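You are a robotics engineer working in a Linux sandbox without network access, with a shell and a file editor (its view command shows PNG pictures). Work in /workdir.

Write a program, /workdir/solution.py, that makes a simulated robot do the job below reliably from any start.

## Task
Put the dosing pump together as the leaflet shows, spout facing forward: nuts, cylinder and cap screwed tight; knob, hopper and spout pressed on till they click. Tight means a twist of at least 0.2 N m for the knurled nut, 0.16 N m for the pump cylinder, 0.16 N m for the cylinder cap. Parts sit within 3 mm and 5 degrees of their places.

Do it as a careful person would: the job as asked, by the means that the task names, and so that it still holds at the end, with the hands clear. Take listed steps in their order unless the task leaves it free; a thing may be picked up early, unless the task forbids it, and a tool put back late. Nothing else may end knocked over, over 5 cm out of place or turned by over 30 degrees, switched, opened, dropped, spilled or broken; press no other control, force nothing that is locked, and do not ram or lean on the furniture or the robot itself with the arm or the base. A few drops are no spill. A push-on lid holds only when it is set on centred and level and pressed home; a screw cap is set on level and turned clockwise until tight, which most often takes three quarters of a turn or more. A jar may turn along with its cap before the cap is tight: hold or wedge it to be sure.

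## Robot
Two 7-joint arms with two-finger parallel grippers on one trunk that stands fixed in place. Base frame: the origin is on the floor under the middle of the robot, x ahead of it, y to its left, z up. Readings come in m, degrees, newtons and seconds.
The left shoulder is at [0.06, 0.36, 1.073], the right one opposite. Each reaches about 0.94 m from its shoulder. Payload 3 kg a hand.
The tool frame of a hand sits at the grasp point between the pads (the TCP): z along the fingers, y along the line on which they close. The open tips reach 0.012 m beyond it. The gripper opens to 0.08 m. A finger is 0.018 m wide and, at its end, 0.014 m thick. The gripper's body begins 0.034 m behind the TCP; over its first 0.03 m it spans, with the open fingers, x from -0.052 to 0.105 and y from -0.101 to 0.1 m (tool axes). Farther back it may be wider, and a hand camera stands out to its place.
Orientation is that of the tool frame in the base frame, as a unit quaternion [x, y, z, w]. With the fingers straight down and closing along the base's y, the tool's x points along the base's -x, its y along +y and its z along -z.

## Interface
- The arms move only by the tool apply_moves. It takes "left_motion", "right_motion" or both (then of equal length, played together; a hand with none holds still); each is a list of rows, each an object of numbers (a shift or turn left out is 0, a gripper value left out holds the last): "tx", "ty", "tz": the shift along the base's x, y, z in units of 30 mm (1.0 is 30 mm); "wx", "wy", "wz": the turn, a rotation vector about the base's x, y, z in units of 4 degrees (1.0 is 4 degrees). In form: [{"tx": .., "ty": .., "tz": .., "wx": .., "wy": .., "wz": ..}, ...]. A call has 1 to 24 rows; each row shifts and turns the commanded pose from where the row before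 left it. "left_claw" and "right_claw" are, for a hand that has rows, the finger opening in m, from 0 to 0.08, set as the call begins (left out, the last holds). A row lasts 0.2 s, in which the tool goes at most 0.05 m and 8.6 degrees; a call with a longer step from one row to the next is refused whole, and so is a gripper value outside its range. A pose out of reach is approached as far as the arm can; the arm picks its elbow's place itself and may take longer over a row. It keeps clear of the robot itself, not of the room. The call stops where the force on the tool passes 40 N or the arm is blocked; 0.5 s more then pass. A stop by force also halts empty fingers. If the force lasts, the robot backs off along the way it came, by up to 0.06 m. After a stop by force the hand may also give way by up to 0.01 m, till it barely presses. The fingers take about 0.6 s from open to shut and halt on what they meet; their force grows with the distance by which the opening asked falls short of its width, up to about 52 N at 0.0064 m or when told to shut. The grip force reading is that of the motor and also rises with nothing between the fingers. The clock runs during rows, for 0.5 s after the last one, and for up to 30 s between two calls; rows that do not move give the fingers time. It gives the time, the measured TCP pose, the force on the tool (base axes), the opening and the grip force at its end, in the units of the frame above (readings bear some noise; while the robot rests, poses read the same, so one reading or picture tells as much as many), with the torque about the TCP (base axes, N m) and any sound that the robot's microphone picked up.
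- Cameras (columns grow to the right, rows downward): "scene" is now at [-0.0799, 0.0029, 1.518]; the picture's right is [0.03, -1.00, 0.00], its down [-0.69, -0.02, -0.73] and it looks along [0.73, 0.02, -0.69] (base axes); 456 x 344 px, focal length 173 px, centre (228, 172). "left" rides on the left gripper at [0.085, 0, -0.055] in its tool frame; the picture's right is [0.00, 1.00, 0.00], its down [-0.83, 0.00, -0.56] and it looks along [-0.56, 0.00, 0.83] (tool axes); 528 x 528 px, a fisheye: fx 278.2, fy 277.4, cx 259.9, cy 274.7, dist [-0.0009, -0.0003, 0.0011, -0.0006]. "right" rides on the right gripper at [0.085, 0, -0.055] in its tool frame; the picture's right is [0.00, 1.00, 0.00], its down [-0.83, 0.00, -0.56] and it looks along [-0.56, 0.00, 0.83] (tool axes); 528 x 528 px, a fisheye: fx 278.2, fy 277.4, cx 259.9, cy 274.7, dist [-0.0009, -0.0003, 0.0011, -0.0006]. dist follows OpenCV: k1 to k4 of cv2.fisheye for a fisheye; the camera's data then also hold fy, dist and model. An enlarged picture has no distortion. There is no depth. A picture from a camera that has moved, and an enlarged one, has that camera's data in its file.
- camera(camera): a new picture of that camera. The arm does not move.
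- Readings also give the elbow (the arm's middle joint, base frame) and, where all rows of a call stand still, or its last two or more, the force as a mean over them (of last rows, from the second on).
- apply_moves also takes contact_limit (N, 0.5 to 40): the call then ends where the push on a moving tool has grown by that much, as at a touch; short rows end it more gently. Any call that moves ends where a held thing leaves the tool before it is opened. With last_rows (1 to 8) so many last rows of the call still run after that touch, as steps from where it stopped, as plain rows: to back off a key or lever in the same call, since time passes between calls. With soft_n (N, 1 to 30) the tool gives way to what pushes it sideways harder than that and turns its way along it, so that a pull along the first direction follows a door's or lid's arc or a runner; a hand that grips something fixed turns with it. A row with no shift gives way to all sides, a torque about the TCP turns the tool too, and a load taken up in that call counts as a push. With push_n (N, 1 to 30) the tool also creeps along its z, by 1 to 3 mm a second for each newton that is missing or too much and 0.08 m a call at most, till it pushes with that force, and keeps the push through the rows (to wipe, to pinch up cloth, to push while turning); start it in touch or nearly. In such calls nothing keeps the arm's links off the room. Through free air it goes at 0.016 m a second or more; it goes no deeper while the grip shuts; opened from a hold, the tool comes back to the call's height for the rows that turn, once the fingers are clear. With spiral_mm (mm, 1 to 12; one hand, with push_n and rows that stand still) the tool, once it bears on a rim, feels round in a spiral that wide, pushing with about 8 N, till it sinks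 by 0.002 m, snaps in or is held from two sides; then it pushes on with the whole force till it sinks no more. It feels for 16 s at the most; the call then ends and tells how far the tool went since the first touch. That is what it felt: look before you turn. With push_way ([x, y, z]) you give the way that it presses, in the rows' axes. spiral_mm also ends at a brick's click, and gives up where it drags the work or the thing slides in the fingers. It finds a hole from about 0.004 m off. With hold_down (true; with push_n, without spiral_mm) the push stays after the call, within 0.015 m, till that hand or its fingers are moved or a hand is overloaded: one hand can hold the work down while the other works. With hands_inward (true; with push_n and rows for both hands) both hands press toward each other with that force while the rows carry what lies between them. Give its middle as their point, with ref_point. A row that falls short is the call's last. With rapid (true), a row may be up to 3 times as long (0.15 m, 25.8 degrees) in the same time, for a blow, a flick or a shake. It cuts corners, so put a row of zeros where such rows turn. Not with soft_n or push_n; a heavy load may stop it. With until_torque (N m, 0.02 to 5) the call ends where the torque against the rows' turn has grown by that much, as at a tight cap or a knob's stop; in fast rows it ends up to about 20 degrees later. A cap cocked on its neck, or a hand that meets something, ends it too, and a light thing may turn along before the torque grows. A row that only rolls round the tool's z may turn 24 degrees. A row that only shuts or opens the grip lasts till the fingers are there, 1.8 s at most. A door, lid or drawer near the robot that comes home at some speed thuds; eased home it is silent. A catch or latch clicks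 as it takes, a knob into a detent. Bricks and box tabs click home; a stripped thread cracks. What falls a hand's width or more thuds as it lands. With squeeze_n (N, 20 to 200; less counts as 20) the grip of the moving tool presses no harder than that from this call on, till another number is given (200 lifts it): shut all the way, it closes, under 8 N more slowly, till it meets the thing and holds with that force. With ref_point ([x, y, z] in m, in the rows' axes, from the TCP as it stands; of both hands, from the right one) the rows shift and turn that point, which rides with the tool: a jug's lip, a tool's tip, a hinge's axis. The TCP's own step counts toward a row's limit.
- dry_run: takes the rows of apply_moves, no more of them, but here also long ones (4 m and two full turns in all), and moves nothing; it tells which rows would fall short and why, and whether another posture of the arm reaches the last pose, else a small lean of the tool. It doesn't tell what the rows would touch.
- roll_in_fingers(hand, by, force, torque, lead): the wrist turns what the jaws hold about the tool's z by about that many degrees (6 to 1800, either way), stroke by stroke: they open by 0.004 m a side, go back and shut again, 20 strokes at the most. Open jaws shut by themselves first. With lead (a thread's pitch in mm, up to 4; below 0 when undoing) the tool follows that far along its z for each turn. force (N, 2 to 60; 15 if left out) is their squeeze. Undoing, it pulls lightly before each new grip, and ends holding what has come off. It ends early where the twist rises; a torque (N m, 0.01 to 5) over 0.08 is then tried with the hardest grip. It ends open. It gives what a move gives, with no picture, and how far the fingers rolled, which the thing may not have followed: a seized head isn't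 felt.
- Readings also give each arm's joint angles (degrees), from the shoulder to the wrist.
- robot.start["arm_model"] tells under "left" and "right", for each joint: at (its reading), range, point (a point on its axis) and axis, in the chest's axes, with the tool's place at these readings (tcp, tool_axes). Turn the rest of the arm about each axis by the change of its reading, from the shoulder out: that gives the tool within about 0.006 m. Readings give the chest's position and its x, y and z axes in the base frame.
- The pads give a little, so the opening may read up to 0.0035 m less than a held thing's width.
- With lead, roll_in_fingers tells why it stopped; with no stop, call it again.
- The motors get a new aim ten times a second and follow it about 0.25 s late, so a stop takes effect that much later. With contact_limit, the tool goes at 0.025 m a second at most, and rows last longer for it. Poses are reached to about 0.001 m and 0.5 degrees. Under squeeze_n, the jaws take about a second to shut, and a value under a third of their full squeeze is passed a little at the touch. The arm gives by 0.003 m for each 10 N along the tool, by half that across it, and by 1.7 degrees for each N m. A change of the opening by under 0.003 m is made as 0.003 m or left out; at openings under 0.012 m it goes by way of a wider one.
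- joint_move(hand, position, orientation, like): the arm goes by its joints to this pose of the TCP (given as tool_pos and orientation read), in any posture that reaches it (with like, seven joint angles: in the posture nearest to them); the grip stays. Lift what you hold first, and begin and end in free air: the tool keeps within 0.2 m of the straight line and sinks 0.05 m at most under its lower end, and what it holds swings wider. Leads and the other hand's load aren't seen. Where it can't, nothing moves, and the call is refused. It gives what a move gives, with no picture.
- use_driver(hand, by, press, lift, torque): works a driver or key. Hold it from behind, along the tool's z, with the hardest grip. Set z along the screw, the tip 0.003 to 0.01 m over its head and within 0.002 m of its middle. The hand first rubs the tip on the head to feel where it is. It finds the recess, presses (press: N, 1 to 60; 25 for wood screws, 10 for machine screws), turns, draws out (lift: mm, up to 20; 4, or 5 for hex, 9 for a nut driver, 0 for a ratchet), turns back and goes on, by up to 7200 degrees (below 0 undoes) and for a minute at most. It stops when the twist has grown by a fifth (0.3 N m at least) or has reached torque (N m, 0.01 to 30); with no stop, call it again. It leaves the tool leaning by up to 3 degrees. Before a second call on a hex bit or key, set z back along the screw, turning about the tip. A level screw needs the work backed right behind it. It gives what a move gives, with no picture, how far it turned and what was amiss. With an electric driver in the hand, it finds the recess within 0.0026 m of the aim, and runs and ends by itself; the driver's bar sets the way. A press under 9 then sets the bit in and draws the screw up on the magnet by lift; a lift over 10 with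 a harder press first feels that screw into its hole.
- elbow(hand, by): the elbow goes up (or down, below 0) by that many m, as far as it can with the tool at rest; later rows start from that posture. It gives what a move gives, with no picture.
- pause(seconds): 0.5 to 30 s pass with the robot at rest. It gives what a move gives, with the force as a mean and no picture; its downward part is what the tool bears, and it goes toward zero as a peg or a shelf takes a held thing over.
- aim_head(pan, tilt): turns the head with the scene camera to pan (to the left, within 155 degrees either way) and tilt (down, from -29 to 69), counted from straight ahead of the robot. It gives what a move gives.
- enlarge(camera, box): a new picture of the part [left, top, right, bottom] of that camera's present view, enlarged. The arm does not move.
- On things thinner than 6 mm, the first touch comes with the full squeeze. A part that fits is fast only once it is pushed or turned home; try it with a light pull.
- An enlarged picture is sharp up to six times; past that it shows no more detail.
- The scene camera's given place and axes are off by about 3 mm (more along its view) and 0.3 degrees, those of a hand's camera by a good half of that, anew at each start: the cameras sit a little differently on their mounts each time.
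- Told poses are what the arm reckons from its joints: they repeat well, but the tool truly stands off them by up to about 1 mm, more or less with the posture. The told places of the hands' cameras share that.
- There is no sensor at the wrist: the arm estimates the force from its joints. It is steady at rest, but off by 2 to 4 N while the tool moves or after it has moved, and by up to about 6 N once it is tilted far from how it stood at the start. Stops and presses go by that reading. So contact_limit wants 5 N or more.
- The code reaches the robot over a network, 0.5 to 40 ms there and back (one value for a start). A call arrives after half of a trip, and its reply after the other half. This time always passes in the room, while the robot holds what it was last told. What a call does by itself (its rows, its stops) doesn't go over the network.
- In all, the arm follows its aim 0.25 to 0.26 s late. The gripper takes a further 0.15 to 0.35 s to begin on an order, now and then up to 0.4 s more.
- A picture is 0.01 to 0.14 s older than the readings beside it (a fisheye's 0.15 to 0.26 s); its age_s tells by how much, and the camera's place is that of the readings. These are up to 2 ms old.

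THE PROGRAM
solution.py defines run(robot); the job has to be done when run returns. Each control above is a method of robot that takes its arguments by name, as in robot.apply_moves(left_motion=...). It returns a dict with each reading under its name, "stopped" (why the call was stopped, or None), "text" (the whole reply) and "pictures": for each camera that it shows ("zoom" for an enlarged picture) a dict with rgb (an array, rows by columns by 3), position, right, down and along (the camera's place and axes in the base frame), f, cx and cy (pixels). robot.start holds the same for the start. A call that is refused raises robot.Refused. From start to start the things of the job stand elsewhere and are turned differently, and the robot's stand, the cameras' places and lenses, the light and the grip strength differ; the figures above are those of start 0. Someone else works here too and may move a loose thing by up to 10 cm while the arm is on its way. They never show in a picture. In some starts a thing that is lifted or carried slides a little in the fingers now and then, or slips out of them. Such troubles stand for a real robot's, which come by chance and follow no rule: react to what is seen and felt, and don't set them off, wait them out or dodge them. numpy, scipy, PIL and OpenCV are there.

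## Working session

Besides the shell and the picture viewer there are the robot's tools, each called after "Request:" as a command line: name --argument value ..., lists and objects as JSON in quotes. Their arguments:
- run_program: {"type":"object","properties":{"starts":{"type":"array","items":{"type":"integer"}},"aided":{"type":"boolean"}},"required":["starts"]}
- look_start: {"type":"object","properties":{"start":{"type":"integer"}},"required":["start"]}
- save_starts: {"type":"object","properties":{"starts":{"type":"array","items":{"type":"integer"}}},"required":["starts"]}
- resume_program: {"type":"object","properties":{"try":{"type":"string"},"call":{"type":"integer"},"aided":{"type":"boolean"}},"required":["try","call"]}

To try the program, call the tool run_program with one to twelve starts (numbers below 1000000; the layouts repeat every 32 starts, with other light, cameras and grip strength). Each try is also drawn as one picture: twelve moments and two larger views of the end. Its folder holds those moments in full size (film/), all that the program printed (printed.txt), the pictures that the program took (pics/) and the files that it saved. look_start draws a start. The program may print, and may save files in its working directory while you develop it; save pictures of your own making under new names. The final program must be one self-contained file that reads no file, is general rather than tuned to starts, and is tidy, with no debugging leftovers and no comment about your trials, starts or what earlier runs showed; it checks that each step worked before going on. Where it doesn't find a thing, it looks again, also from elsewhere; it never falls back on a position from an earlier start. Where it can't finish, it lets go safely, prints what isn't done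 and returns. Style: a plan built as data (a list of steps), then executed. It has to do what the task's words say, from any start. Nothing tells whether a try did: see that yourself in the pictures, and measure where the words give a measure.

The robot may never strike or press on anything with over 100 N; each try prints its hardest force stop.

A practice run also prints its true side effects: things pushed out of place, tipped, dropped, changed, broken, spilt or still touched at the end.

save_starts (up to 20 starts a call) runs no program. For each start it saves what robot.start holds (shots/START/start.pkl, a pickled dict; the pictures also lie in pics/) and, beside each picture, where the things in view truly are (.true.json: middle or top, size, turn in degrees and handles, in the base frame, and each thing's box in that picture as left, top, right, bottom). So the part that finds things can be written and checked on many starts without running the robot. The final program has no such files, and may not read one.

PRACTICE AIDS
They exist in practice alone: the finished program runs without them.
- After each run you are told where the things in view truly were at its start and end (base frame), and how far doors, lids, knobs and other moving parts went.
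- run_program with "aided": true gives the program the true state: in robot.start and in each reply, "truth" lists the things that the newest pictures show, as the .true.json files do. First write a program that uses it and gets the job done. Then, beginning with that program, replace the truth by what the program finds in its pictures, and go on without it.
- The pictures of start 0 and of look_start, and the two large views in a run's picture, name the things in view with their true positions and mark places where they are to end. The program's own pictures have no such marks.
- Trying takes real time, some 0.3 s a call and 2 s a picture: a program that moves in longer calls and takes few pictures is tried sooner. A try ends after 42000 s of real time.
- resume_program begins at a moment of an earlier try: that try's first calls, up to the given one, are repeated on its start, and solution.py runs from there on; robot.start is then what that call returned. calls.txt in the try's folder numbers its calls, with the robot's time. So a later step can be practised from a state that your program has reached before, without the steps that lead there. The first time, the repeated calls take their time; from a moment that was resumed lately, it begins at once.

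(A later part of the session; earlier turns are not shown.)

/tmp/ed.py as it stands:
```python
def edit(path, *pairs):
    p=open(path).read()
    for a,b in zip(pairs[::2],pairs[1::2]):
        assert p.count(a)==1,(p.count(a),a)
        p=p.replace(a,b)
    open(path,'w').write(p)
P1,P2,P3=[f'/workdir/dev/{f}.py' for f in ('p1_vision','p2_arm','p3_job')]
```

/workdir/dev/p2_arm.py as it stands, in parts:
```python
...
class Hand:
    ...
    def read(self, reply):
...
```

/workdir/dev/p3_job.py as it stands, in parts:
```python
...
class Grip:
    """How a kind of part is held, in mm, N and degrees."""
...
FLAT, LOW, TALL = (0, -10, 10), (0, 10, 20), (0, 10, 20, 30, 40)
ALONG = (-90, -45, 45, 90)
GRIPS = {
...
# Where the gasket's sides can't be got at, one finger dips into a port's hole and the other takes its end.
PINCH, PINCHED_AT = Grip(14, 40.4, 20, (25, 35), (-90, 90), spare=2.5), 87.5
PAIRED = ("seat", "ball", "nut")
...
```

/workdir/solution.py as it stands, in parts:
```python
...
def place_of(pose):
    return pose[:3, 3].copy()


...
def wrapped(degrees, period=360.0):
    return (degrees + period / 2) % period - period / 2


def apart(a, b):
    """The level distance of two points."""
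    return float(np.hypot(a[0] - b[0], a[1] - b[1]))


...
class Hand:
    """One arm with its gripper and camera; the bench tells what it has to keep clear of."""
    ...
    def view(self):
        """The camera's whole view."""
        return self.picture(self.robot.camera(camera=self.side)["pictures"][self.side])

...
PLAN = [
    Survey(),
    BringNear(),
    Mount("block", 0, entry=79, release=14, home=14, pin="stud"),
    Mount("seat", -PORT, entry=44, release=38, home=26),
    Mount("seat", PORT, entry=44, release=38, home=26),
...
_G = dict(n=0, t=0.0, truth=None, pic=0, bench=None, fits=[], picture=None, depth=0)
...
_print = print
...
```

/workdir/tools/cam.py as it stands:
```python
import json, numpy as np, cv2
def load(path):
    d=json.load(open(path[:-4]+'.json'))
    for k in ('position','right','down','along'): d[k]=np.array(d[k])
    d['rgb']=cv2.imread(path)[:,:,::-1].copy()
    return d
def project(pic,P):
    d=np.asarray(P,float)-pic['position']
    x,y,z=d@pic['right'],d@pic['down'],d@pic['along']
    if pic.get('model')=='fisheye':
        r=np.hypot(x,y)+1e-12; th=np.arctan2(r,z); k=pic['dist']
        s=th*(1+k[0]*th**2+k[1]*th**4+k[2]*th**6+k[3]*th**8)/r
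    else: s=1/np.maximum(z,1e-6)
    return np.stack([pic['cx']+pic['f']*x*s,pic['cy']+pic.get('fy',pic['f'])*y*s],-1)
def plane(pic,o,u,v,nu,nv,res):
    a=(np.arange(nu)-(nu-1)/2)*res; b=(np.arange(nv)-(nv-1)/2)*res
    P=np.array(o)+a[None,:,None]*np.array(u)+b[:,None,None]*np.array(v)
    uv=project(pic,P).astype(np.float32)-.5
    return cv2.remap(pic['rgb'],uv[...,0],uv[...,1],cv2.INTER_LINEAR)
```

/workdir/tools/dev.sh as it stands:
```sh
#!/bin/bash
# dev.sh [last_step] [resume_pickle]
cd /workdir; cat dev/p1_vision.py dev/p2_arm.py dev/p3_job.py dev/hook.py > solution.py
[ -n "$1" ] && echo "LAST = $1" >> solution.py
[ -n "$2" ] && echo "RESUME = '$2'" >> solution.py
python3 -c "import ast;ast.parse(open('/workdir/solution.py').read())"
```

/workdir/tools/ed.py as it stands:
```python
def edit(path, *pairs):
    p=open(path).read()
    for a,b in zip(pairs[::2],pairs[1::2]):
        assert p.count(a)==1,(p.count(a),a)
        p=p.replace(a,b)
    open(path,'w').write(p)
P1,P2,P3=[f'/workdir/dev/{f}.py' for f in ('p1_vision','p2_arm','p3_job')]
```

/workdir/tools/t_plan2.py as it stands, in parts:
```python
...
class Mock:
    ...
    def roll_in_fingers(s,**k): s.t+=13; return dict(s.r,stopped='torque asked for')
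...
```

Request:
run_program --starts '[0,9,7,19]' --aided true

```text
start 0: the program ran to its end; ended at 291 s after 145 calls; force stops 0; side effects: none; picture: runs/044_start0/film.png
truly, at the start (base frame, m): pump stand middle [0.694, 0.069, 0.78], turned 60.0 degrees; valve block middle [0.712, 0.459, 0.76], turned 16.0 degrees; pump gasket middle [0.734, 0.382, 0.758], turned 16.0 degrees; valve cover middle [0.757, 0.304, 0.755], turned 16.0 degrees; valve seat middle [0.71, -0.204, 0.757], turned -82.0 degrees; valve ball middle [0.645, -0.212, 0.753], turned -82.0 degrees; valve seat middle [0.72, -0.279, 0.757], turned -82.0 degrees; valve ball middle [0.655, -0.288, 0.753], turned -82.0 degrees; pump piston middle [0.851, -0.261, 0.795], turned -82.0 degrees; knurled nut middle [0.665, -0.363, 0.754], turned -82.0 degrees; knurled nut middle [0.73, -0.354, 0.754], turned -82.0 degrees; pump cylinder middle [0.841, -0.186, 0.783], turned -82.0 degrees; cylinder cap middle [0.775, -0.195, 0.753], turned -82.0 degrees; piston knob middle [0.785, -0.27, 0.756], turned -82.0 degrees; pump hopper middle [0.861, -0.337, 0.791], turned -82.0 degrees; pump spout middle [0.793, -0.361, 0.767], turned 8.0 degrees
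truly, at the end (base frame, m): pump stand middle [0.645, -0.012, 0.78], turned 60.0 degrees; valve block middle [0.645, -0.013, 0.769], turned -121.0 degrees; pump gasket middle [0.717, 0.441, 0.753], turned -180.0 degrees; valve cover middle [0.757, 0.304, 0.755], turned 16.0 degrees; valve seat middle [0.71, -0.204, 0.757], turned -82.0 degrees; valve ball middle [0.645, -0.212, 0.753], turned -82.0 degrees; valve seat middle [0.72, -0.279, 0.757], turned -82.0 degrees; valve ball middle [0.655, -0.288, 0.753], turned -82.0 degrees; pump piston middle [0.851, -0.261, 0.795], turned -82.0 degrees; knurled nut middle [0.665, -0.363, 0.754], turned -82.0 degrees; knurled nut middle [0.73, -0.354, 0.754], turned -82.0 degrees; pump cylinder middle [0.841, -0.186, 0.783], turned -82.0 degrees; cylinder cap middle [0.775, -0.195, 0.753], turned -82.0 degrees; piston knob middle [0.785, -0.27, 0.756], turned -82.0 degrees; pump hopper middle [0.861, -0.337, 0.791], turned -82.0 degrees; pump spout middle [0.793, -0.361, 0.767], turned 8.0 degrees
picked 35 cost 13 w 39.3
picked 35 cost 14 w 39.3
picked 25 cost 13 w 39.3
picked 25 cost 13 w 39.3
Setback in pinching 25: stopped in row 4 (left hand): the held thing left the tool; the commanded pose is now the measured one
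picked 25 cost 13 w 39.7
picked 35 cost 14 w 39.3

start 9: the program ran to its end; ended at 168 s after 89 calls; force stops 0; side effects: none; picture: runs/044_start9/film.png
truly, at the start (base frame, m): pump stand middle [0.768, 0.025, 0.78], turned -6.0 degrees; valve block middle [0.684, 0.417, 0.76], turned 26.0 degrees; pump gasket middle [0.72, 0.345, 0.758], turned 26.0 degrees; valve cover middle [0.756, 0.272, 0.755], turned 26.0 degrees; valve seat middle [0.698, -0.208, 0.757], turned -84.0 degrees; valve ball middle [0.633, -0.215, 0.753], turned -84.0 degrees; valve seat middle [0.707, -0.284, 0.757], turned -84.0 degrees; valve ball middle [0.641, -0.291, 0.753], turned -84.0 degrees; pump piston middle [0.838, -0.269, 0.795], turned -84.0 degrees; knurled nut middle [0.65, -0.367, 0.754], turned -84.0 degrees; knurled nut middle [0.715, -0.359, 0.754], turned -84.0 degrees; pump cylinder middle [0.83, -0.194, 0.783], turned -84.0 degrees; cylinder cap middle [0.764, -0.201, 0.753], turned -84.0 degrees; piston knob middle [0.772, -0.276, 0.756], turned -84.0 degrees; pump hopper middle [0.846, -0.345, 0.791], turned -84.0 degrees; pump spout middle [0.778, -0.367, 0.767], turned 6.0 degrees
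truly, at the end (base frame, m): pump stand middle [0.669, -0.033, 0.78], turned 18.0 degrees; valve block middle [0.67, -0.033, 0.769], turned 18.0 degrees; pump gasket middle [0.689, 0.399, 0.746], turned 15.0 degrees; valve cover middle [0.756, 0.272, 0.755], turned 26.0 degrees; valve seat middle [0.698, -0.208, 0.757], turned -84.0 degrees; valve ball middle [0.633, -0.215, 0.753], turned -84.0 degrees; valve seat middle [0.707, -0.284, 0.757], turned -84.0 degrees; valve ball middle [0.641, -0.291, 0.753], turned -84.0 degrees; pump piston middle [0.838, -0.269, 0.795], turned -84.0 degrees; knurled nut middle [0.65, -0.367, 0.754], turned -84.0 degrees; knurled nut middle [0.715, -0.359, 0.754], turned -84.0 degrees; pump cylinder middle [0.83, -0.194, 0.783], turned -84.0 degrees; cylinder cap middle [0.764, -0.201, 0.753], turned -84.0 degrees; piston knob middle [0.772, -0.276, 0.756], turned -84.0 degrees; pump hopper middle [0.846, -0.345, 0.791], turned -84.0 degrees; pump spout middle [0.778, -0.367, 0.767], turned 6.0 degrees
picked 35 cost 14 w 39.6
Setback in pinching 35: stopped in row 7 (left hand): the held thing left the tool; the commanded pose is now the measured one
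picked 35 cost 20 w 38.9
Setback in pinching 35: stopped in row 10 (left hand): the held thing left the tool; the commanded pose is now the measured one
picked 35 cost 15 w 38.9
Setback in pinching 35: stopped in row 2 (left hand): the held thing left the tool; the commanded pose is now the measured one

start 7: the program ran to its end; ended at 280 s after 138 calls; force stops 0; side effects: none; picture: runs/044_start7/film.png
truly, at the start (base frame, m): pump stand middle [0.723, 0.093, 0.78], turned -15.0 degrees; valve block middle [0.677, 0.555, 0.76], turned 0.0 degrees; pump gasket middle [0.676, 0.474, 0.758], turned 0.0 degrees; valve cover middle [0.676, 0.393, 0.755], turned 0.0 degrees; valve seat middle [0.686, -0.105, 0.757], turned -87.0 degrees; valve ball middle [0.62, -0.109, 0.753], turned -87.0 degrees; valve seat middle [0.691, -0.181, 0.757], turned -87.0 degrees; valve ball middle [0.625, -0.185, 0.753], turned -87.0 degrees; pump piston middle [0.822, -0.174, 0.795], turned -87.0 degrees; knurled nut middle [0.629, -0.261, 0.754], turned -87.0 degrees; knurled nut middle [0.695, -0.257, 0.754], turned -87.0 degrees; pump cylinder middle [0.818, -0.098, 0.783], turned -87.0 degrees; cylinder cap middle [0.752, -0.102, 0.753], turned -87.0 degrees; piston knob middle [0.757, -0.177, 0.756], turned -87.0 degrees; pump hopper middle [0.827, -0.25, 0.791], turned -87.0 degrees; pump spout middle [0.757, -0.268, 0.767], turned 3.0 degrees
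truly, at the end (base frame, m): pump stand middle [0.652, 0.127, 0.78], turned -45.0 degrees; valve block middle [0.652, 0.127, 0.769], turned -45.0 degrees; pump gasket middle [0.631, 0.54, 0.75], turned 165.0 degrees; valve cover middle [0.676, 0.393, 0.755], turned -1.0 degrees; valve seat middle [0.686, -0.105, 0.757], turned -87.0 degrees; valve ball middle [0.62, -0.109, 0.753], turned -87.0 degrees; valve seat middle [0.691, -0.181, 0.757], turned -87.0 degrees; valve ball middle [0.625, -0.185, 0.753], turned -87.0 degrees; pump piston middle [0.822, -0.174, 0.795], turned -87.0 degrees; knurled nut middle [0.629, -0.261, 0.754], turned -87.0 degrees; knurled nut middle [0.695, -0.257, 0.754], turned -87.0 degrees; pump cylinder middle [0.818, -0.098, 0.783], turned -87.0 degrees; cylinder cap middle [0.752, -0.102, 0.753], turned -87.0 degrees; piston knob middle [0.757, -0.177, 0.756], turned -87.0 degrees; pump hopper middle [0.827, -0.25, 0.791], turned -87.0 degrees; pump spout middle [0.757, -0.268, 0.767], turned 3.0 degrees
picked 35 cost 13 w 39.5
picked 35 cost 13 w 39.2
picked 25 cost 13 w 39.2
picked 25 cost 13 w 39.2
picked 35 cost 13 w 39.2

start 19: the program ran to its end; ended at 296 s after 152 calls; force stops 0; side effects: none; picture: runs/044_start19/film.png
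truly, at the start (base frame, m): pump stand middle [0.732, 0.087, 0.78], turned 140.0 degrees; valve block middle [0.685, 0.484, 0.76], turned -2.0 degrees; pump gasket middle [0.682, 0.403, 0.758], turned -2.0 degrees; valve cover middle [0.679, 0.322, 0.755], turned -2.0 degrees; valve seat middle [0.73, -0.139, 0.757], turned -101.0 degrees; valve ball middle [0.665, -0.126, 0.753], turned -101.0 degrees; valve seat middle [0.715, -0.214, 0.757], turned -101.0 degrees; valve ball middle [0.65, -0.201, 0.753], turned -101.0 degrees; pump piston middle [0.844, -0.24, 0.795], turned -101.0 degrees; knurled nut middle [0.635, -0.275, 0.754], turned -101.0 degrees; knurled nut middle [0.7, -0.288, 0.754], turned -101.0 degrees; pump cylinder middle [0.859, -0.165, 0.783], turned -101.0 degrees; cylinder cap middle [0.794, -0.152, 0.753], turned -101.0 degrees; piston knob middle [0.779, -0.227, 0.756], turned -101.0 degrees; pump hopper middle [0.829, -0.314, 0.791], turned -101.0 degrees; pump spout middle [0.757, -0.315, 0.767], turned -11.0 degrees
truly, at the end (base frame, m): pump stand middle [0.658, 0.015, 0.78], turned 164.0 degrees; valve block middle [0.657, 0.016, 0.769], turned -16.0 degrees; pump gasket middle [0.715, 0.174, 0.741], turned -45.0 degrees; valve cover middle [0.679, 0.322, 0.755], turned -2.0 degrees; valve seat middle [0.73, -0.139, 0.757], turned -101.0 degrees; valve ball middle [0.665, -0.126, 0.753], turned -101.0 degrees; valve seat middle [0.715, -0.214, 0.757], turned -101.0 degrees; valve ball middle [0.65, -0.201, 0.753], turned -101.0 degrees; pump piston middle [0.844, -0.24, 0.795], turned -101.0 degrees; knurled nut middle [0.635, -0.275, 0.754], turned -101.0 degrees; knurled nut middle [0.7, -0.288, 0.754], turned -101.0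 degrees; pump cylinder middle [0.859, -0.165, 0.783], turned -101.0 degrees; cylinder cap middle [0.794, -0.152, 0.753], turned -101.0 degrees; piston knob middle [0.779, -0.227, 0.756], turned -101.0 degrees; pump hopper middle [0.829, -0.314, 0.791], turned -101.0 degrees; pump spout middle [0.757, -0.315, 0.767], turned -11.0 degrees
picked 35 cost 13 w 39.6
picked 35 cost 13 w 39.2
picked 25 cost 13 w 39.4
picked 25 cost 12 w 39.2
Setback in pinching 25: stopped in row 24 (left hand): the held thing left the tool; the commanded pose is now the measured one
picked 25 cost 15 w 39.6
picked 35 cost 13 w 39.2
```

```bash
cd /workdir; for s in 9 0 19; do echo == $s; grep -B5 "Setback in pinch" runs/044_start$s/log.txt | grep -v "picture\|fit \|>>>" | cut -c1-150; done
```

```text
== 9
[  52   86.4]   L apply r2 dt1.9 {'squeeze_n': 20, 'claw': 0.0} [640.8, 306.5, 770.9] y-64 l-35 q7 -34 ez1.24 F [-0.5, -0.7, 3.6] T-0.11 w39.6
[  53   87.5]   L apply r3 dt1.1  [641.4, 306.0, 791.9] y-63 l-35 q7 -35 ez1.25 F [-0.2, 1.2, -0.5] T-0.12 w39.6
[  53   87.5] set down gasket
[  54   90.4]   L apply r9 dt2.9  [607.3, 378.2, 841.4] y-75 l-0 q7 -73 ez1.34 F [0.1, -0.2, -0.3] T-0.08 w39.3
[  55   92.2]   L apply r9 dt1.8  [607.8, 378.3, 813.2] y-75 l-35 q7 -41 ez1.30 F [-0.6, 0.4, 2.6] T-0.06 w27.4 stopped in row 7 (left hand): the held
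--
[  66  116.2]   L apply r2 dt2.4 {'contact_limit': 8} [618.5, 373.0, 760.4] y-74 l-35 q7 -39 ez1.26 F [0.7, -1.7, 3.8] T-0.15 w52.8
[  67  117.9]   L apply r2 dt1.7 {'squeeze_n': 20, 'claw': 0.0} [618.4, 373.2, 760.3] y-74 l-35 q7 -39 ez1.26 F [0.5, -1.6, 4.0] T-0.14 w38.9
[  68  119.0]   L apply r3 dt1.1  [618.1, 373.3, 780.3] y-74 l-35 q7 -40 ez1.27 F [-0.1, -0.3, 2.6] T-0.20 w38.9
[  68  119.0] set down gasket
[  69  122.2]   L apply r13 dt3.2  [552.6, 169.6, 825.3] y-99 l-7 q7 -60 ez1.33 F [-0.5, 1.8, 2.2] T-0.03 w30.4 stopped in row 10 (left hand): the hel
--
[  82  151.7]   L apply r3 dt1.1  [749.9, 136.1, 774.8] y-97 l-35 q7 -54 ez1.14 F [-0.4, 2.9, 1.0] T-0.28 w38.9
[  82  151.7] set down gasket
[  83  155.6]   L apply r13 dt3.9  [777.0, 421.8, 842.3] y-75 l-0 q7 -74 ez1.23 F [0.1, 1.5, 1.3] T0.04 w38.9
[  84  157.9]   L apply r9 dt2.3  [776.9, 421.4, 797.0] y-75 l-35 q7 -56 ez1.17 F [0.0, 1.5, 2.0] T-0.07 w38.9
[  85  159.3]   L apply r3 dt1.4 {'contact_limit': 8} [777.1, 421.1, 773.3] y-75 l-35 q7 -55 ez1.15 F [-0.8, 0.2, 3.2] T-0.08 w26.4 stopped in row 2 (
== 0
[ 105  201.7]   L apply r2 dt2.4 {'contact_limit': 8} [630.0, 445.2, 766.1] y90 l-42 q7 36 ez1.25 F [1.6, 1.1, 1.1] T-0.17 w52.0
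[ 106  203.6]   L apply r2 dt1.9 {'squeeze_n': 20, 'claw': 0.0} [630.0, 445.3, 765.6] y90 l-42 q7 35 ez1.25 F [2.2, 0.6, 0.1] T-0.20 w39.3
[ 107  204.7]   L apply r3 dt1.1  [630.0, 445.2, 785.5] y90 l-42 q7 37 ez1.26 F [1.1, -1.7, -1.1] T-0.15 w39.3
[ 107  204.7] set down gasket
[ 108  206.5]   L apply r24 dt1.8  [650.8, 445.3, 811.5] y68 l-37 q7 31 ez1.25 F [0.9, -1.9, 1.6] T-0.05 w33.1 stopped in row 4 (left hand): the held 
== 19
[ 113  209.4]   L apply r2 dt2.3 {'contact_limit': 8} [790.5, 130.5, 755.4] y-120 l-25 q7 -75 ez1.13 F [0.8, 1.5, 2.5] T-0.03 w52.0
[ 114  211.2]   L apply r2 dt1.8 {'squeeze_n': 20, 'claw': 0.0} [790.3, 130.5, 755.4] y-120 l-25 q7 -75 ez1.13 F [0.9, 1.2, 1.2] T-0.11 w39.2
[ 115  212.2]   L apply r3 dt1.0  [790.5, 130.3, 774.9] y-120 l-25 q7 -76 ez1.15 F [0.3, -0.1, -1.7] T-0.06 w39.2
[ 115  212.2] set down gasket
[ 116  218.0]   L apply r24 dt5.8  [663.0, 204.6, 851.2] y32 l-4 q7 42 ez1.30 F [1.4, 0.3, -0.1] T-0.24 w35.6 stopped in row 24 (left hand): the held 
```

```bash
cd /workdir && python3 - <<'EOF'
exec(open('/workdir/tools/ed.py').read())
edit(P3,'Grip(14, 40.4, 20,','Grip(14, 39.3, 20,','ALONG = (-90, -45, 45, 90)','ALONG = (-85, -45, 45, 85)')
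EOF
cat tools/whole.py; ls runs/040_start40; tools/dev.sh
```

```text
import sys,glob,time,os; sys.path.insert(0,'/workdir/tools')
from cam import load
from kin import things,pickle
for f in ('p1_vision','p2_arm','p3_job'): exec(compile(open(f'/workdir/dev/{f}.py').read(),f,'exec'))
np.set_printoptions(precision=3,suppress=True,linewidth=200)
def white(d):
    p=Picture(d,white=(1,1,1)); im,ok=p.plan(np.arange(.58,.9,.004),p.eye[1]+np.arange(-.3,.3,.004),TABLE)
    im=im[ok]; L=im.sum(1); return np.median(im[L>np.median(L)],0)
def true_pose(t):
    c=np.array(t['centre']); n=t['name'].split()[1]
    if n=='spout': c=c+turn('z',t['yaw'])@[0,0.0205,0]
    return upright([c[0],c[1],t['foot_top_z'][0] if n!='spout' else .745],t['yaw'] if MODELS[n].period else 0)
def draw(p,model,pose,im=None,k=1):
    if im is None: im=cv2.resize(np.clip(p.rgb*175,0,255).astype(np.uint8),None,fx=k,fy=k,interpolation=cv2.INTER_CUBIC)
    for q in p.project(moved(pose,outline(p,model,pose)[0])): cv2.circle(im,tuple(np.round((q+.5)*k-.5).astype(int).tolist()),1,(255,0,255),-1)
    return im
calls.txt
film
film.png
pics
printed.txt
solution.py
```

Request:
run_program --starts '[44,45,46,47,48,49,50,51]' --aided true

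```text
start 44: the program ran to its end; ended at 744 s after 399 calls; force stops 0; side effects: none; picture: runs/045_start44/film.png
truly, at the start (base frame, m): pump stand middle [0.749, 0.144, 0.78], turned 62.0 degrees; valve block middle [0.724, 0.527, 0.76], turned 4.0 degrees; pump gasket middle [0.73, 0.446, 0.758], turned 4.0 degrees; valve cover middle [0.736, 0.365, 0.755], turned 4.0 degrees; valve seat middle [0.688, -0.086, 0.757], turned -88.0 degrees; valve ball middle [0.622, -0.088, 0.753], turned -88.0 degrees; valve seat middle [0.691, -0.162, 0.757], turned -88.0 degrees; valve ball middle [0.625, -0.164, 0.753], turned -88.0 degrees; pump piston middle [0.823, -0.158, 0.795], turned -88.0 degrees; knurled nut middle [0.627, -0.24, 0.754], turned -88.0 degrees; knurled nut middle [0.693, -0.238, 0.754], turned -88.0 degrees; pump cylinder middle [0.82, -0.082, 0.783], turned -88.0 degrees; cylinder cap middle [0.754, -0.084, 0.753], turned -88.0 degrees; piston knob middle [0.757, -0.16, 0.756], turned -88.0 degrees; pump hopper middle [0.825, -0.234, 0.791], turned -88.0 degrees; pump spout middle [0.755, -0.251, 0.767], turned 2.0 degrees
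truly, at the end (base frame, m): pump stand middle [0.648, 0.132, 0.78], turned 129.0 degrees; valve block middle [0.648, 0.132, 0.769], turned -51.0 degrees; pump gasket middle [0.647, 0.132, 0.785], turned -51.0 degrees; valve cover middle [0.648, 0.132, 0.797], turned 129.0 degrees; valve seat middle [0.613, 0.175, 0.778], turned -63.0 degrees; valve ball middle [0.614, 0.175, 0.78], turned -64.0 degrees; valve seat middle [0.682, 0.089, 0.778], turned -79.0 degrees; valve ball middle [0.683, 0.089, 0.78], turned -64.0 degrees; pump piston middle [0.648, 0.132, 0.862], turned -64.0 degrees; knurled nut middle [0.707, 0.059, 0.816], turned -80.0 degrees; knurled nut middle [0.59, 0.204, 0.816], turned -68.0 degrees; pump cylinder middle [0.648, 0.132, 0.835], turned -64.0 degrees; cylinder cap middle [0.648, 0.132, 0.872], turned -60.0 degrees; piston knob middle [0.648, 0.132, 0.915], turned -64.0 degrees; pump hopper middle [0.683, 0.089, 0.843], turned -65.0 degrees; pump spout middle [0.629, 0.188, 0.819], turned 131.0 degrees
Done: setting the spout in on the OUT side, turning it to face forward, pressing it on

start 45: the program ran to its end; ended at 802 s after 435 calls; force stops 0; side effects: none; picture: runs/045_start45/film.png
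truly, at the start (base frame, m): pump stand middle [0.717, 0.01, 0.78], turned -22.0 degrees; valve block middle [0.79, 0.399, 0.76], turned -6.0 degrees; pump gasket middle [0.781, 0.319, 0.758], turned -6.0 degrees; valve cover middle [0.773, 0.238, 0.755], turned -6.0 degrees; valve seat middle [0.777, -0.223, 0.757], turned -108.0 degrees; valve ball middle [0.714, -0.202, 0.753], turned -108.0 degrees; valve seat middle [0.753, -0.295, 0.757], turned -108.0 degrees; valve ball middle [0.691, -0.274, 0.753], turned -108.0 degrees; pump piston middle [0.879, -0.336, 0.795], turned -108.0 degrees; knurled nut middle [0.667, -0.347, 0.754], turned -108.0 degrees; knurled nut middle [0.73, -0.367, 0.754], turned -108.0 degrees; pump cylinder middle [0.902, -0.264, 0.783], turned -108.0 degrees; cylinder cap middle [0.84, -0.243, 0.753], turned -108.0 degrees; piston knob middle [0.816, -0.316, 0.756], turned -108.0 degrees; pump hopper middle [0.855, -0.408, 0.791], turned -108.0 degrees; pump spout middle [0.783, -0.4, 0.767], turned -18.0 degrees
truly, at the end (base frame, m): pump stand middle [0.688, 0.05, 0.78], turned -51.0 degrees; valve block middle [0.689, 0.05, 0.769], turned -51.0 degrees; pump gasket middle [0.689, 0.05, 0.785], turned -51.0 degrees; valve cover middle [0.689, 0.05, 0.797], turned -51.0 degrees; valve seat middle [0.654, 0.094, 0.778], turned -84.0 degrees; valve ball middle [0.654, 0.093, 0.78], turned -86.0 degrees; valve seat middle [0.723, 0.007, 0.778], turned -85.0 degrees; valve ball middle [0.723, 0.007, 0.78], turned -83.0 degrees; pump piston middle [0.689, 0.05, 0.862], turned -85.0 degrees; knurled nut middle [0.629, 0.122, 0.816], turned -90.0 degrees; knurled nut middle [0.746, -0.022, 0.816], turned -105.0 degrees; pump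 cylinder middle [0.689, 0.05, 0.835], turned -82.0 degrees; cylinder cap middle [0.689, 0.05, 0.872], turned -79.0 degrees; piston knob middle [0.689, 0.05, 0.915], turned -85.0 degrees; pump hopper middle [0.654, 0.093, 0.843], turned -70.0 degrees; pump spout middle [0.707, -0.006, 0.819], turned -51.0 degrees
Done: setting the spout in on the OUT side, turning it to face forward, pressing it on

start 46: the program ran to its end; ended at 784 s after 425 calls; force stops 0; side effects: none; picture: runs/045_start46/film.png
truly, at the start (base frame, m): pump stand middle [0.765, 0.162, 0.78], turned -173.0 degrees; valve block middle [0.748, 0.511, 0.76], turned -16.0 degrees; pump gasket middle [0.725, 0.433, 0.758], turned -16.0 degrees; valve cover middle [0.702, 0.355, 0.755], turned -16.0 degrees; valve seat middle [0.695, -0.139, 0.757], turned -80.0 degrees; valve ball middle [0.63, -0.151, 0.753], turned -80.0 degrees; valve seat middle [0.708, -0.214, 0.757], turned -80.0 degrees; valve ball middle [0.644, -0.226, 0.753], turned -80.0 degrees; pump piston middle [0.838, -0.19, 0.795], turned -80.0 degrees; knurled nut middle [0.657, -0.301, 0.754], turned -80.0 degrees; knurled nut middle [0.722, -0.289, 0.754], turned -80.0 degrees; pump cylinder middle [0.825, -0.115, 0.783], turned -80.0 degrees; cylinder cap middle [0.76, -0.127, 0.753], turned -80.0 degrees; piston knob middle [0.773, -0.202, 0.756], turned -80.0 degrees; pump hopper middle [0.852, -0.265, 0.791], turned -80.0 degrees; pump spout middle [0.785, -0.292, 0.767], turned 10.0 degrees
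truly, at the end (base frame, m): pump stand middle [0.66, 0.04, 0.78], turned 161.0 degrees; valve block middle [0.661, 0.041, 0.769], turned -19.0 degrees; pump gasket middle [0.66, 0.041, 0.785], turned -19.0 degrees; valve cover middle [0.66, 0.04, 0.797], turned 160.0 degrees; valve seat middle [0.609, 0.059, 0.778], turned -52.0 degrees; valve ball middle [0.713, 0.021, 0.78], turned -68.0 degrees; valve seat middle [0.712, 0.022, 0.778], turned -75.0 degrees; valve ball middle [0.609, 0.059, 0.78], turned -58.0 degrees; pump piston middle [0.66, 0.041, 0.862], turned -55.0 degrees; knurled nut middle [0.748, 0.009, 0.816], turned -76.0 degrees; knurled nut middle [0.573, 0.071, 0.816], turned -64.0 degrees; pump cylinder middle [0.66, 0.04, 0.835], turned -70.0 degrees; cylinder cap middle [0.66, 0.04, 0.872], turned -67.0 degrees; piston knob middle [0.66, 0.041, 0.915], turned -55.0 degrees; pump hopper middle [0.712, 0.022, 0.843], turned -39.0 degrees; pump spout middle [0.616, 0.078, 0.819], turned 159.0 degrees
Done: setting the spout in on the OUT side, turning it to face forward, pressing it on

start 47: the program ran to its end; ended at 825 s after 438 calls; force stops 1, the hardest at 44 N; side effects: none; picture: runs/045_start47/film.png
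truly, at the start (base frame, m): pump stand middle [0.724, 0.072, 0.78], turned 154.0 degrees; valve block middle [0.762, 0.438, 0.76], turned -3.0 degrees; pump gasket middle [0.757, 0.357, 0.758], turned -3.0 degrees; valve cover middle [0.753, 0.276, 0.755], turned -3.0 degrees; valve seat middle [0.711, -0.212, 0.757], turned -94.0 degrees; valve ball middle [0.645, -0.208, 0.753], turned -94.0 degrees; valve seat middle [0.706, -0.288, 0.757], turned -94.0 degrees; valve ball middle [0.64, -0.284, 0.753], turned -94.0 degrees; pump piston middle [0.837, -0.297, 0.795], turned -94.0 degrees; knurled nut middle [0.635, -0.36, 0.754], turned -94.0 degrees; knurled nut middle [0.701, -0.364, 0.754], turned -94.0 degrees; pump cylinder middle [0.843, -0.221, 0.783], turned -94.0 degrees; cylinder cap middle [0.777, -0.217, 0.753], turned -94.0 degrees; piston knob middle [0.772, -0.293, 0.756], turned -94.0 degrees; pump hopper middle [0.832, -0.373, 0.791], turned -94.0 degrees; pump spout middle [0.76, -0.383, 0.767], turned -4.0 degrees
truly, at the end (base frame, m): pump stand middle [0.657, 0.016, 0.78], turned 166.0 degrees; valve block middle [0.656, 0.016, 0.769], turned -14.0 degrees; pump gasket middle [0.657, 0.015, 0.785], turned -14.0 degrees; valve cover middle [0.657, 0.015, 0.797], turned 166.0 degrees; valve seat middle [0.603, 0.029, 0.778], turned -76.0 degrees; valve ball middle [0.71, 0.002, 0.78], turned -77.0 degrees; valve seat middle [0.71, 0.002, 0.778], turned -75.0 degrees; valve ball middle [0.603, 0.029, 0.78], turned -62.0 degrees; pump piston middle [0.657, 0.016, 0.862], turned -65.0 degrees; knurled nut middle [0.566, 0.038, 0.816], turned -85.0 degrees; knurled nut middle [0.747, -0.006, 0.816], turned -93.0 degrees; pump cylinder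 middle [0.657, 0.015, 0.835], turned -75.0 degrees; cylinder cap middle [0.657, 0.015, 0.872], turned -75.0 degrees; piston knob middle [0.657, 0.016, 0.915], turned -73.0 degrees; pump hopper middle [0.711, 0.002, 0.843], turned -62.0 degrees; pump spout middle [0.609, 0.048, 0.819], turned 165.0 degrees
Setback in setting the seat in on the OUT side: the seat is not where it was
Done: setting the spout in on the OUT side, turning it to face forward, pressing it on

start 48: the program ran to its end; ended at 749 s after 404 calls; force stops 0; side effects: none; picture: runs/045_start48/film.png
truly, at the start (base frame, m): pump stand middle [0.795, 0.03, 0.78], turned 24.0 degrees; valve block middle [0.784, 0.427, 0.76], turned 4.0 degrees; pump gasket middle [0.79, 0.347, 0.758], turned 4.0 degrees; valve cover middle [0.796, 0.266, 0.755], turned 4.0 degrees; valve seat middle [0.737, -0.185, 0.757], turned -76.0 degrees; valve ball middle [0.673, -0.201, 0.753], turned -76.0 degrees; valve seat middle [0.756, -0.259, 0.757], turned -76.0 degrees; valve ball middle [0.692, -0.275, 0.753], turned -76.0 degrees; pump piston middle [0.884, -0.227, 0.795], turned -76.0 degrees; knurled nut middle [0.71, -0.349, 0.754], turned -76.0 degrees; knurled nut middle [0.774, -0.333, 0.754], turned -76.0 degrees; pump cylinder middle [0.866, -0.154, 0.783], turned -76.0 degrees; cylinder cap middle [0.801, -0.17, 0.753], turned -76.0 degrees; piston knob middle [0.82, -0.243, 0.756], turned -76.0 degrees; pump hopper middle [0.902, -0.301, 0.791], turned -76.0 degrees; pump spout middle [0.837, -0.333, 0.767], turned 14.0 degrees
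truly, at the end (base frame, m): pump stand middle [0.685, 0.055, 0.78], turned -50.0 degrees; valve block middle [0.685, 0.056, 0.769], turned -50.0 degrees; pump gasket middle [0.685, 0.055, 0.785], turned -50.0 degrees; valve cover middle [0.685, 0.056, 0.797], turned -50.0 degrees; valve seat middle [0.65, 0.099, 0.778], turned -52.0 degrees; valve ball middle [0.651, 0.099, 0.78], turned -51.0 degrees; valve seat middle [0.721, 0.014, 0.778], turned -51.0 degrees; valve ball middle [0.721, 0.014, 0.78], turned -51.0 degrees; pump piston middle [0.686, 0.056, 0.862], turned -50.0 degrees; knurled nut middle [0.626, 0.127, 0.816], turned -57.0 degrees; knurled nut middle [0.744, -0.016, 0.816], turned -70.0 degrees; pump cylinder middle [0.685, 0.056, 0.835], turned -47.0 degrees; cylinder cap middle [0.685, 0.056, 0.872], turned -41.0 degrees; piston knob middle [0.686, 0.056, 0.915], turned -51.0 degrees; pump hopper middle [0.65, 0.098, 0.843], turned -67.0 degrees; pump spout middle [0.704, 0.001, 0.819], turned -52.0 degrees
Done: setting the spout in on the OUT side, turning it to face forward, pressing it on

start 49: the program ran to its end; ended at 709 s after 386 calls; force stops 0; side effects: none; picture: runs/045_start49/film.png
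truly, at the start (base frame, m): pump stand middle [0.681, 0.011, 0.78], turned -27.0 degrees; valve block middle [0.753, 0.433, 0.76], turned -21.0 degrees; pump gasket middle [0.724, 0.357, 0.758], turned -21.0 degrees; valve cover middle [0.696, 0.282, 0.755], turned -21.0 degrees; valve seat middle [0.677, -0.203, 0.757], turned -91.0 degrees; valve ball middle [0.611, -0.202, 0.753], turned -91.0 degrees; valve seat middle [0.676, -0.279, 0.757], turned -91.0 degrees; valve ball middle [0.61, -0.278, 0.753], turned -91.0 degrees; pump piston middle [0.808, -0.281, 0.795], turned -91.0 degrees; knurled nut middle [0.608, -0.354, 0.754], turned -91.0 degrees; knurled nut middle [0.674, -0.355, 0.754], turned -91.0 degrees; pump cylinder middle [0.809, -0.205, 0.783], turned -91.0 degrees; cylinder cap middle [0.743, -0.204, 0.753], turned -91.0 degrees; piston knob middle [0.742, -0.28, 0.756], turned -91.0 degrees; pump hopper middle [0.806, -0.357, 0.791], turned -91.0 degrees; pump spout middle [0.735, -0.371, 0.767], turned -1.0 degrees
truly, at the end (base frame, m): pump stand middle [0.681, 0.011, 0.78], turned -27.0 degrees; valve block middle [0.681, 0.012, 0.769], turned -27.0 degrees; pump gasket middle [0.681, 0.011, 0.785], turned -28.0 degrees; valve cover middle [0.68, 0.012, 0.797], turned -28.0 degrees; valve seat middle [0.73, -0.013, 0.778], turned -73.0 degrees; valve ball middle [0.73, -0.013, 0.78], turned -74.0 degrees; valve seat middle [0.632, 0.037, 0.778], turned -63.0 degrees; valve ball middle [0.632, 0.038, 0.78], turned -58.0 degrees; pump piston middle [0.68, 0.012, 0.862], turned -81.0 degrees; knurled nut middle [0.598, 0.054, 0.816], turned -77.0 degrees; knurled nut middle [0.763, -0.031, 0.816], turned -84.0 degrees; pump cylinder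 middle [0.68, 0.012, 0.835], turned -78.0 degrees; cylinder cap middle [0.68, 0.012, 0.872], turned -68.0 degrees; piston knob middle [0.68, 0.012, 0.915], turned -74.0 degrees; pump hopper middle [0.632, 0.037, 0.843], turned -58.0 degrees; pump spout middle [0.719, -0.032, 0.819], turned -29.0 degrees
Setback in setting the seat in on the IN side: the seat is not where it was
Done: setting the spout in on the OUT side, turning it to face forward, pressing it on

start 50: the program ran to its end; ended at 770 s after 419 calls; force stops 0; side effects: none; picture: runs/045_start50/film.png
truly, at the start (base frame, m): pump stand middle [0.746, 0.104, 0.78], turned 14.0 degrees; valve block middle [0.731, 0.508, 0.76], turned 2.0 degrees; pump gasket middle [0.733, 0.427, 0.758], turned 2.0 degrees; valve cover middle [0.735, 0.346, 0.755], turned 2.0 degrees; valve seat middle [0.692, -0.155, 0.757], turned -78.0 degrees; valve ball middle [0.628, -0.169, 0.753], turned -78.0 degrees; valve seat middle [0.709, -0.229, 0.757], turned -78.0 degrees; valve ball middle [0.644, -0.243, 0.753], turned -78.0 degrees; pump piston middle [0.838, -0.2, 0.795], turned -78.0 degrees; knurled nut middle [0.661, -0.317, 0.754], turned -78.0 degrees; knurled nut middle [0.725, -0.303, 0.754], turned -78.0 degrees; pump cylinder middle [0.821, -0.126, 0.783], turned -78.0 degrees; cylinder cap middle [0.757, -0.14, 0.753], turned -78.0 degrees; piston knob middle [0.773, -0.215, 0.756], turned -78.0 degrees; pump hopper middle [0.854, -0.275, 0.791], turned -78.0 degrees; pump spout middle [0.788, -0.304, 0.767], turned 12.0 degrees
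truly, at the end (base frame, m): pump stand middle [0.664, 0.058, 0.78], turned -31.0 degrees; valve block middle [0.665, 0.059, 0.769], turned -31.0 degrees; pump gasket middle [0.664, 0.058, 0.785], turned -31.0 degrees; valve cover middle [0.665, 0.058, 0.797], turned -31.0 degrees; valve seat middle [0.617, 0.087, 0.778], turned -71.0 degrees; valve ball middle [0.711, 0.03, 0.78], turned -62.0 degrees; valve seat middle [0.711, 0.03, 0.778], turned -64.0 degrees; valve ball middle [0.618, 0.087, 0.78], turned -49.0 degrees; pump piston middle [0.665, 0.058, 0.862], turned -53.0 degrees; knurled nut middle [0.584, 0.107, 0.816], turned -49.0 degrees; knurled nut middle [0.743, 0.01, 0.816], turned -67.0 degrees; pump cylinder middle [0.665, 0.058, 0.835], turned -64.0 degrees; cylinder cap middle [0.665, 0.058, 0.872], turned -66.0 degrees; piston knob middle [0.665, 0.058, 0.915], turned -47.0 degrees; pump hopper middle [0.618, 0.087, 0.843], turned -47.0 degrees; pump spout middle [0.701, 0.012, 0.819], turned -32.0 degrees
Done: setting the spout in on the OUT side, turning it to face forward, pressing it on

start 51: the program ran to its end; ended at 846 s after 458 calls; force stops 1, the hardest at 42 N; side effects: none; picture: runs/045_start51/film.png
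truly, at the start (base frame, m): pump stand middle [0.732, 0.087, 0.78], turned 140.0 degrees; valve block middle [0.685, 0.485, 0.76], turned -2.0 degrees; pump gasket middle [0.682, 0.404, 0.758], turned -2.0 degrees; valve cover middle [0.679, 0.323, 0.755], turned -2.0 degrees; valve seat middle [0.73, -0.139, 0.757], turned -101.0 degrees; valve ball middle [0.665, -0.126, 0.753], turned -101.0 degrees; valve seat middle [0.715, -0.213, 0.757], turned -101.0 degrees; valve ball middle [0.65, -0.2, 0.753], turned -101.0 degrees; pump piston middle [0.844, -0.239, 0.795], turned -101.0 degrees; knurled nut middle [0.635, -0.275, 0.754], turned -101.0 degrees; knurled nut middle [0.7, -0.288, 0.754], turned -101.0 degrees; pump cylinder middle [0.859, -0.165, 0.783], turned -101.0 degrees; cylinder cap middle [0.794, -0.152, 0.753], turned -101.0 degrees; piston knob middle [0.779, -0.226, 0.756], turned -101.0 degrees; pump hopper middle [0.829, -0.314, 0.791], turned -101.0 degrees; pump spout middle [0.757, -0.314, 0.767], turned -11.0 degrees
truly, at the end (base frame, m): pump stand middle [0.641, 0.032, 0.78], turned -180.0 degrees; valve block middle [0.642, 0.032, 0.769], turned 0.0 degrees; pump gasket middle [0.641, 0.032, 0.785], turned 0.0 degrees; valve cover middle [0.641, 0.032, 0.797], turned 180.0 degrees; valve seat middle [0.696, 0.032, 0.778], turned -87.0 degrees; valve ball middle [0.586, 0.033, 0.78], turned -87.0 degrees; valve seat middle [0.586, 0.032, 0.778], turned -74.0 degrees; valve ball middle [0.697, 0.032, 0.78], turned -85.0 degrees; pump piston middle [0.641, 0.032, 0.862], turned -74.0 degrees; knurled nut middle [0.548, 0.032, 0.816], turned -95.0 degrees; knurled nut middle [0.734, 0.032, 0.816], turned -101.0 degrees; pump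 cylinder middle [0.641, 0.032, 0.835], turned -86.0 degrees; cylinder cap middle [0.641, 0.032, 0.872], turned -86.0 degrees; piston knob middle [0.641, 0.032, 0.915], turned -72.0 degrees; pump hopper middle [0.696, 0.032, 0.843], turned -71.0 degrees; pump spout middle [0.586, 0.053, 0.819], turned -180.0 degrees
Setback in setting the nut in on the IN side, screwing it tight: stopped in row 4 (right hand): the held thing left the tool; the 
Done: setting the spout in on the OUT side, turning it to face forward, pressing it on
```

```bash
cd /workdir; for s in 47 51; do grep -B2 "passed its limit" runs/045_start$s/log.txt | cut -c1-170; done; echo; cat tools/tight.py | head -30; python3 tools/tight.py 045 2>&1 | head -40
```

```text
[ 381  739.9]   R apply r1 dt0.8  [657.1, 16.0, 939.8] y85 l0 q7 -32 ez1.25 F [-0.9, -4.0, 20.9] T0.11 w8.2
[ 382  740.6]   R apply r1 dt0.7  [657.0, 16.0, 939.7] y85 l0 q7 -32 ez1.25 F [-1.4, -2.9, 25.8] T0.12 w8.2
[ 383  741.7]   R apply r2 dt1.1  [657.9, 15.8, 938.7] y85 l0 q7 -32 ez1.25 F [-0.4, -1.9, 4.2] T0.11 w8.2 heard: snap stops so far: 1, the hardest at 44 N stopped in row
[ 452  836.1]   R apply r1 dt0.7  [587.3, 32.3, 854.4] y-40 l0 q7 75 ez1.29 F [-3.5, -3.4, 18.9] T-0.02 w2.6
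[ 453  836.9]   R apply r1 dt0.8  [587.4, 32.3, 854.3] y-40 l0 q7 75 ez1.29 F [-5.2, -3.4, 24.3] T-0.03 w2.6
[ 454  838.0]   R apply r2 dt1.1  [588.4, 32.1, 853.4] y-40 l0 q7 75 ez1.29 F [-2.3, -1.6, 3.5] T-0.03 w2.2 heard: snap stops so far: 1, the hardest at 42 N stopped in ro

# turn of each screwed part against the stand, beyond whole turns, from its release to the check
import sys,re,glob,pickle,numpy as np
for run in sorted(glob.glob(f'/workdir/runs/{sys.argv[1]}*')):
    step=None; pics={}
    for l in open(run+'/log.txt'):
        m=re.search(r'=== step (\d+)',l)
        if m: step=int(m[1]); screwing=False
        if 'until_torque' in l or 'roll_' in l: screwing=True
        m=re.search(r'picture (\d+)',l)
        if m and step in (9,10,11,13):
            if not screwing: pics[step]=[int(m[1])]
            else: pics[step].append(int(m[1]))
    out=run[-7:]
    for step,ns in pics.items():
        vals=[]
        for n in ns:
            d=pickle.load(open(f'{run}/v/{n:03d}.pkl','rb')); T=d['truth']; S=d['state']['stand']
            u={9:-.093,10:.093}.get(step,0); at=S[:2,3]+u*S[:2,0]
            k={9:'nut',10:'nut',11:'pump cylinder',13:'cap'}[step]
            t=min((t for t in T if k in t['name']),key=lambda t:np.hypot(*(t['centre'][:2]-at)),default=None); s=[t for t in T if 'stand' in t['name']]
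            if t and s: vals.append(t['yaw']-s[0]['yaw'])
        out+=f' | {step}: '+' '.join(f'{(vals[0]-v+180)%360-180:.0f}' for v in dict.fromkeys(vals[1:]))
    print(out)
start44 | 9: 15 | 10: 21 | 11: -1 | 13: -1
start45 | 9: 22 | 10: 21 | 11: -8 | 13: 1
start46 | 9: 21 | 10: 26 | 11: -1 | 13: -1
start47 | 9: 23 | 10: 20 | 11: -7 | 13: -2
start48 | 9: 22 | 10: 18 | 11: -4 | 13: -9
start49 | 9: 19 | 10: 10 | 11: -6 | 13: 5
start50 | 9: 16 | 10: 18 | 11: -4 | 13: 3
start51 | 9: 21 | 10: 16 | 11: -6 | 13: 1
```

```bash
cd /workdir && grep -h "heard" runs/045_start*/log.txt | sed 's/.*heard: //' | cut -c1-40 | sort | uniq -c; grep -h " roll_" runs/045_start44/log.txt | cut -c1-420; grep -h " roll_" runs/045_start*/log.txt | sed 's/.*dt\([0-9.]*\).*torque.: \([0-9.]*\).* w[0-9.]* \(.*\)/\2 \3/' | sed 's/[0-9]\+ strokes\?/N/' | cut -c1-150 | sort | uniq -c | sort -rn | head -20
```

```text
     20 snap
      1 snap stops so far: 1, the hardest at 42 
      3 snap stops so far: 1, the hardest at 44 
[ 204  360.8]   R roll_ r0 dt14.3 {'by': 900, 'force': 40, 'torque': 0.3, 'lead': 1.25} [706.3, 60.4, 824.3] y65 l0 q7 -25 ez1.16 F [0.0, 2.4, 0.8] T-0.09 w42.0 fingers rolled: 21.0 strokes: 2 stopped: the twist at the wrist rose to the torque asked for
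[ 244  469.7]   R roll_ r0 dt13.2 {'by': 900, 'force': 40, 'torque': 0.3, 'lead': 1.25} [588.9, 204.1, 823.9] y77 l-0 q7 -24 ez1.16 F [0.1, 2.1, 1.1] T-0.08 w42.0 fingers rolled: 2.0 strokes: 2 stopped: the twist at the wrist rose to the torque asked for
[ 273  534.5]   R roll_ r0 dt13.0 {'by': 900, 'force': 40, 'torque': 0.25, 'lead': 1.5} [647.3, 132.5, 867.8] y80 l-0 q7 -34 ez1.19 F [-0.2, 2.1, -0.8] T-0.08 w50.2 fingers rolled: 1.0 strokes: 2 stopped: the twist at the wrist rose to the torque asked for
[ 316  625.1]   R roll_ r0 dt13.0 {'by': 900, 'force': 40, 'torque': 0.25, 'lead': 1.5} [647.4, 132.8, 883.2] y83 l0 q7 -36 ez1.20 F [-0.1, 1.3, 1.0] T-0.07 w60.5 fingers rolled: 1.0 strokes: 2 stopped: the twist at the wrist rose to the torque asked for
      9 0.25 fingers rolled: 2.N: 2 stopped: the twist at the wrist rose to the torque asked for
      6 0.3 fingers rolled: 1.N: 2 stopped: the twist at the wrist rose to the torque asked for
      5 0.25 fingers rolled: 1.N: 2 stopped: the twist at the wrist rose to the torque asked for
      3 0.3 fingers rolled: 2.N: 2 stopped: the twist at the wrist rose to the torque asked for
      2 0.25 fingers rolled: 0.N: 2 stopped: the twist at the wrist rose to the torque asked for
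      1 0.3 fingers rolled: 92.N: 3 stopped: the twist at the wrist rose to the torque asked for
      1 0.3 fingers rolled: 8.N: 2 stopped: the twist at the wrist rose to the torque asked for
      1 0.3 fingers rolled: 64.N: 3 stopped: the twist at the wrist rose to the torque asked for
      1 0.3 fingers rolled: 22.N: 2 stopped: the twist at the wrist rose to the torque asked for
      1 0.3 fingers rolled: 21.N: 2 stopped: the twist at the wrist rose to the torque asked for
      1 0.3 fingers rolled: 12.N: 2 stopped: the twist at the wrist rose to the torque asked for
      1 0.3 fingers rolled: 0.N: 2 stopped: the twist at the wrist rose to the torque asked for
```

```bash
cd /workdir && cat > dev/x22.py <<'EOF'
# practice experiment: how far do the screwed parts turn under a growing twist?
_home = Hand.screw_home
def _yaws(self, kind):
    self.view(); T = _G['truth']; at = place_of(self.pose)
    t = min((t for t in T if kind in t['name']), key=lambda t: apart(t['centre'], at), default=None); s = [t for t in T if 'stand' in t['name']]
    return (t['yaw'] - s[0]['yaw'], s[0]['yaw']) if t and s else (np.nan, np.nan)
_KINDS = ['nut', 'nut', 'pump cylinder', 'cap']
def _ladder(self, torque, pitch):
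    kind = _KINDS.pop(0); y0, s0 = _yaws(self, kind); out = []
    for tq in (0.1, 0.17, 0.25, 0.25, 0.35, 0.5, 0.7, 1.0):
        reply = self.read(self.robot.roll_in_fingers(hand=self.side, by=500, force=40, torque=tq, lead=pitch)); self.aim = self.pose.copy()
        y, s = _yaws(self, kind)
        out.append(f"{tq}:{wrapped(y0 - y):.0f}" + (f"(stand {s0 - s:.0f})" if abs(s - s0) > 0 else '') + ('' if 'asked' in (reply['stopped'] or '') else '!') + str(reply.get('heard') or ''))
    _print(kind, *out)
    return True
Hand.screw_home = _ladder
PLAN[:] = [s for s in PLAN if getattr(s, 'kind', '') not in ('seat', 'ball', 'knob', 'hopper', 'spout')]
ATTEMPTS = 2
EOF
tools/dev.sh; cat dev/x22.py >> solution.py
```

```text
(no output)
```

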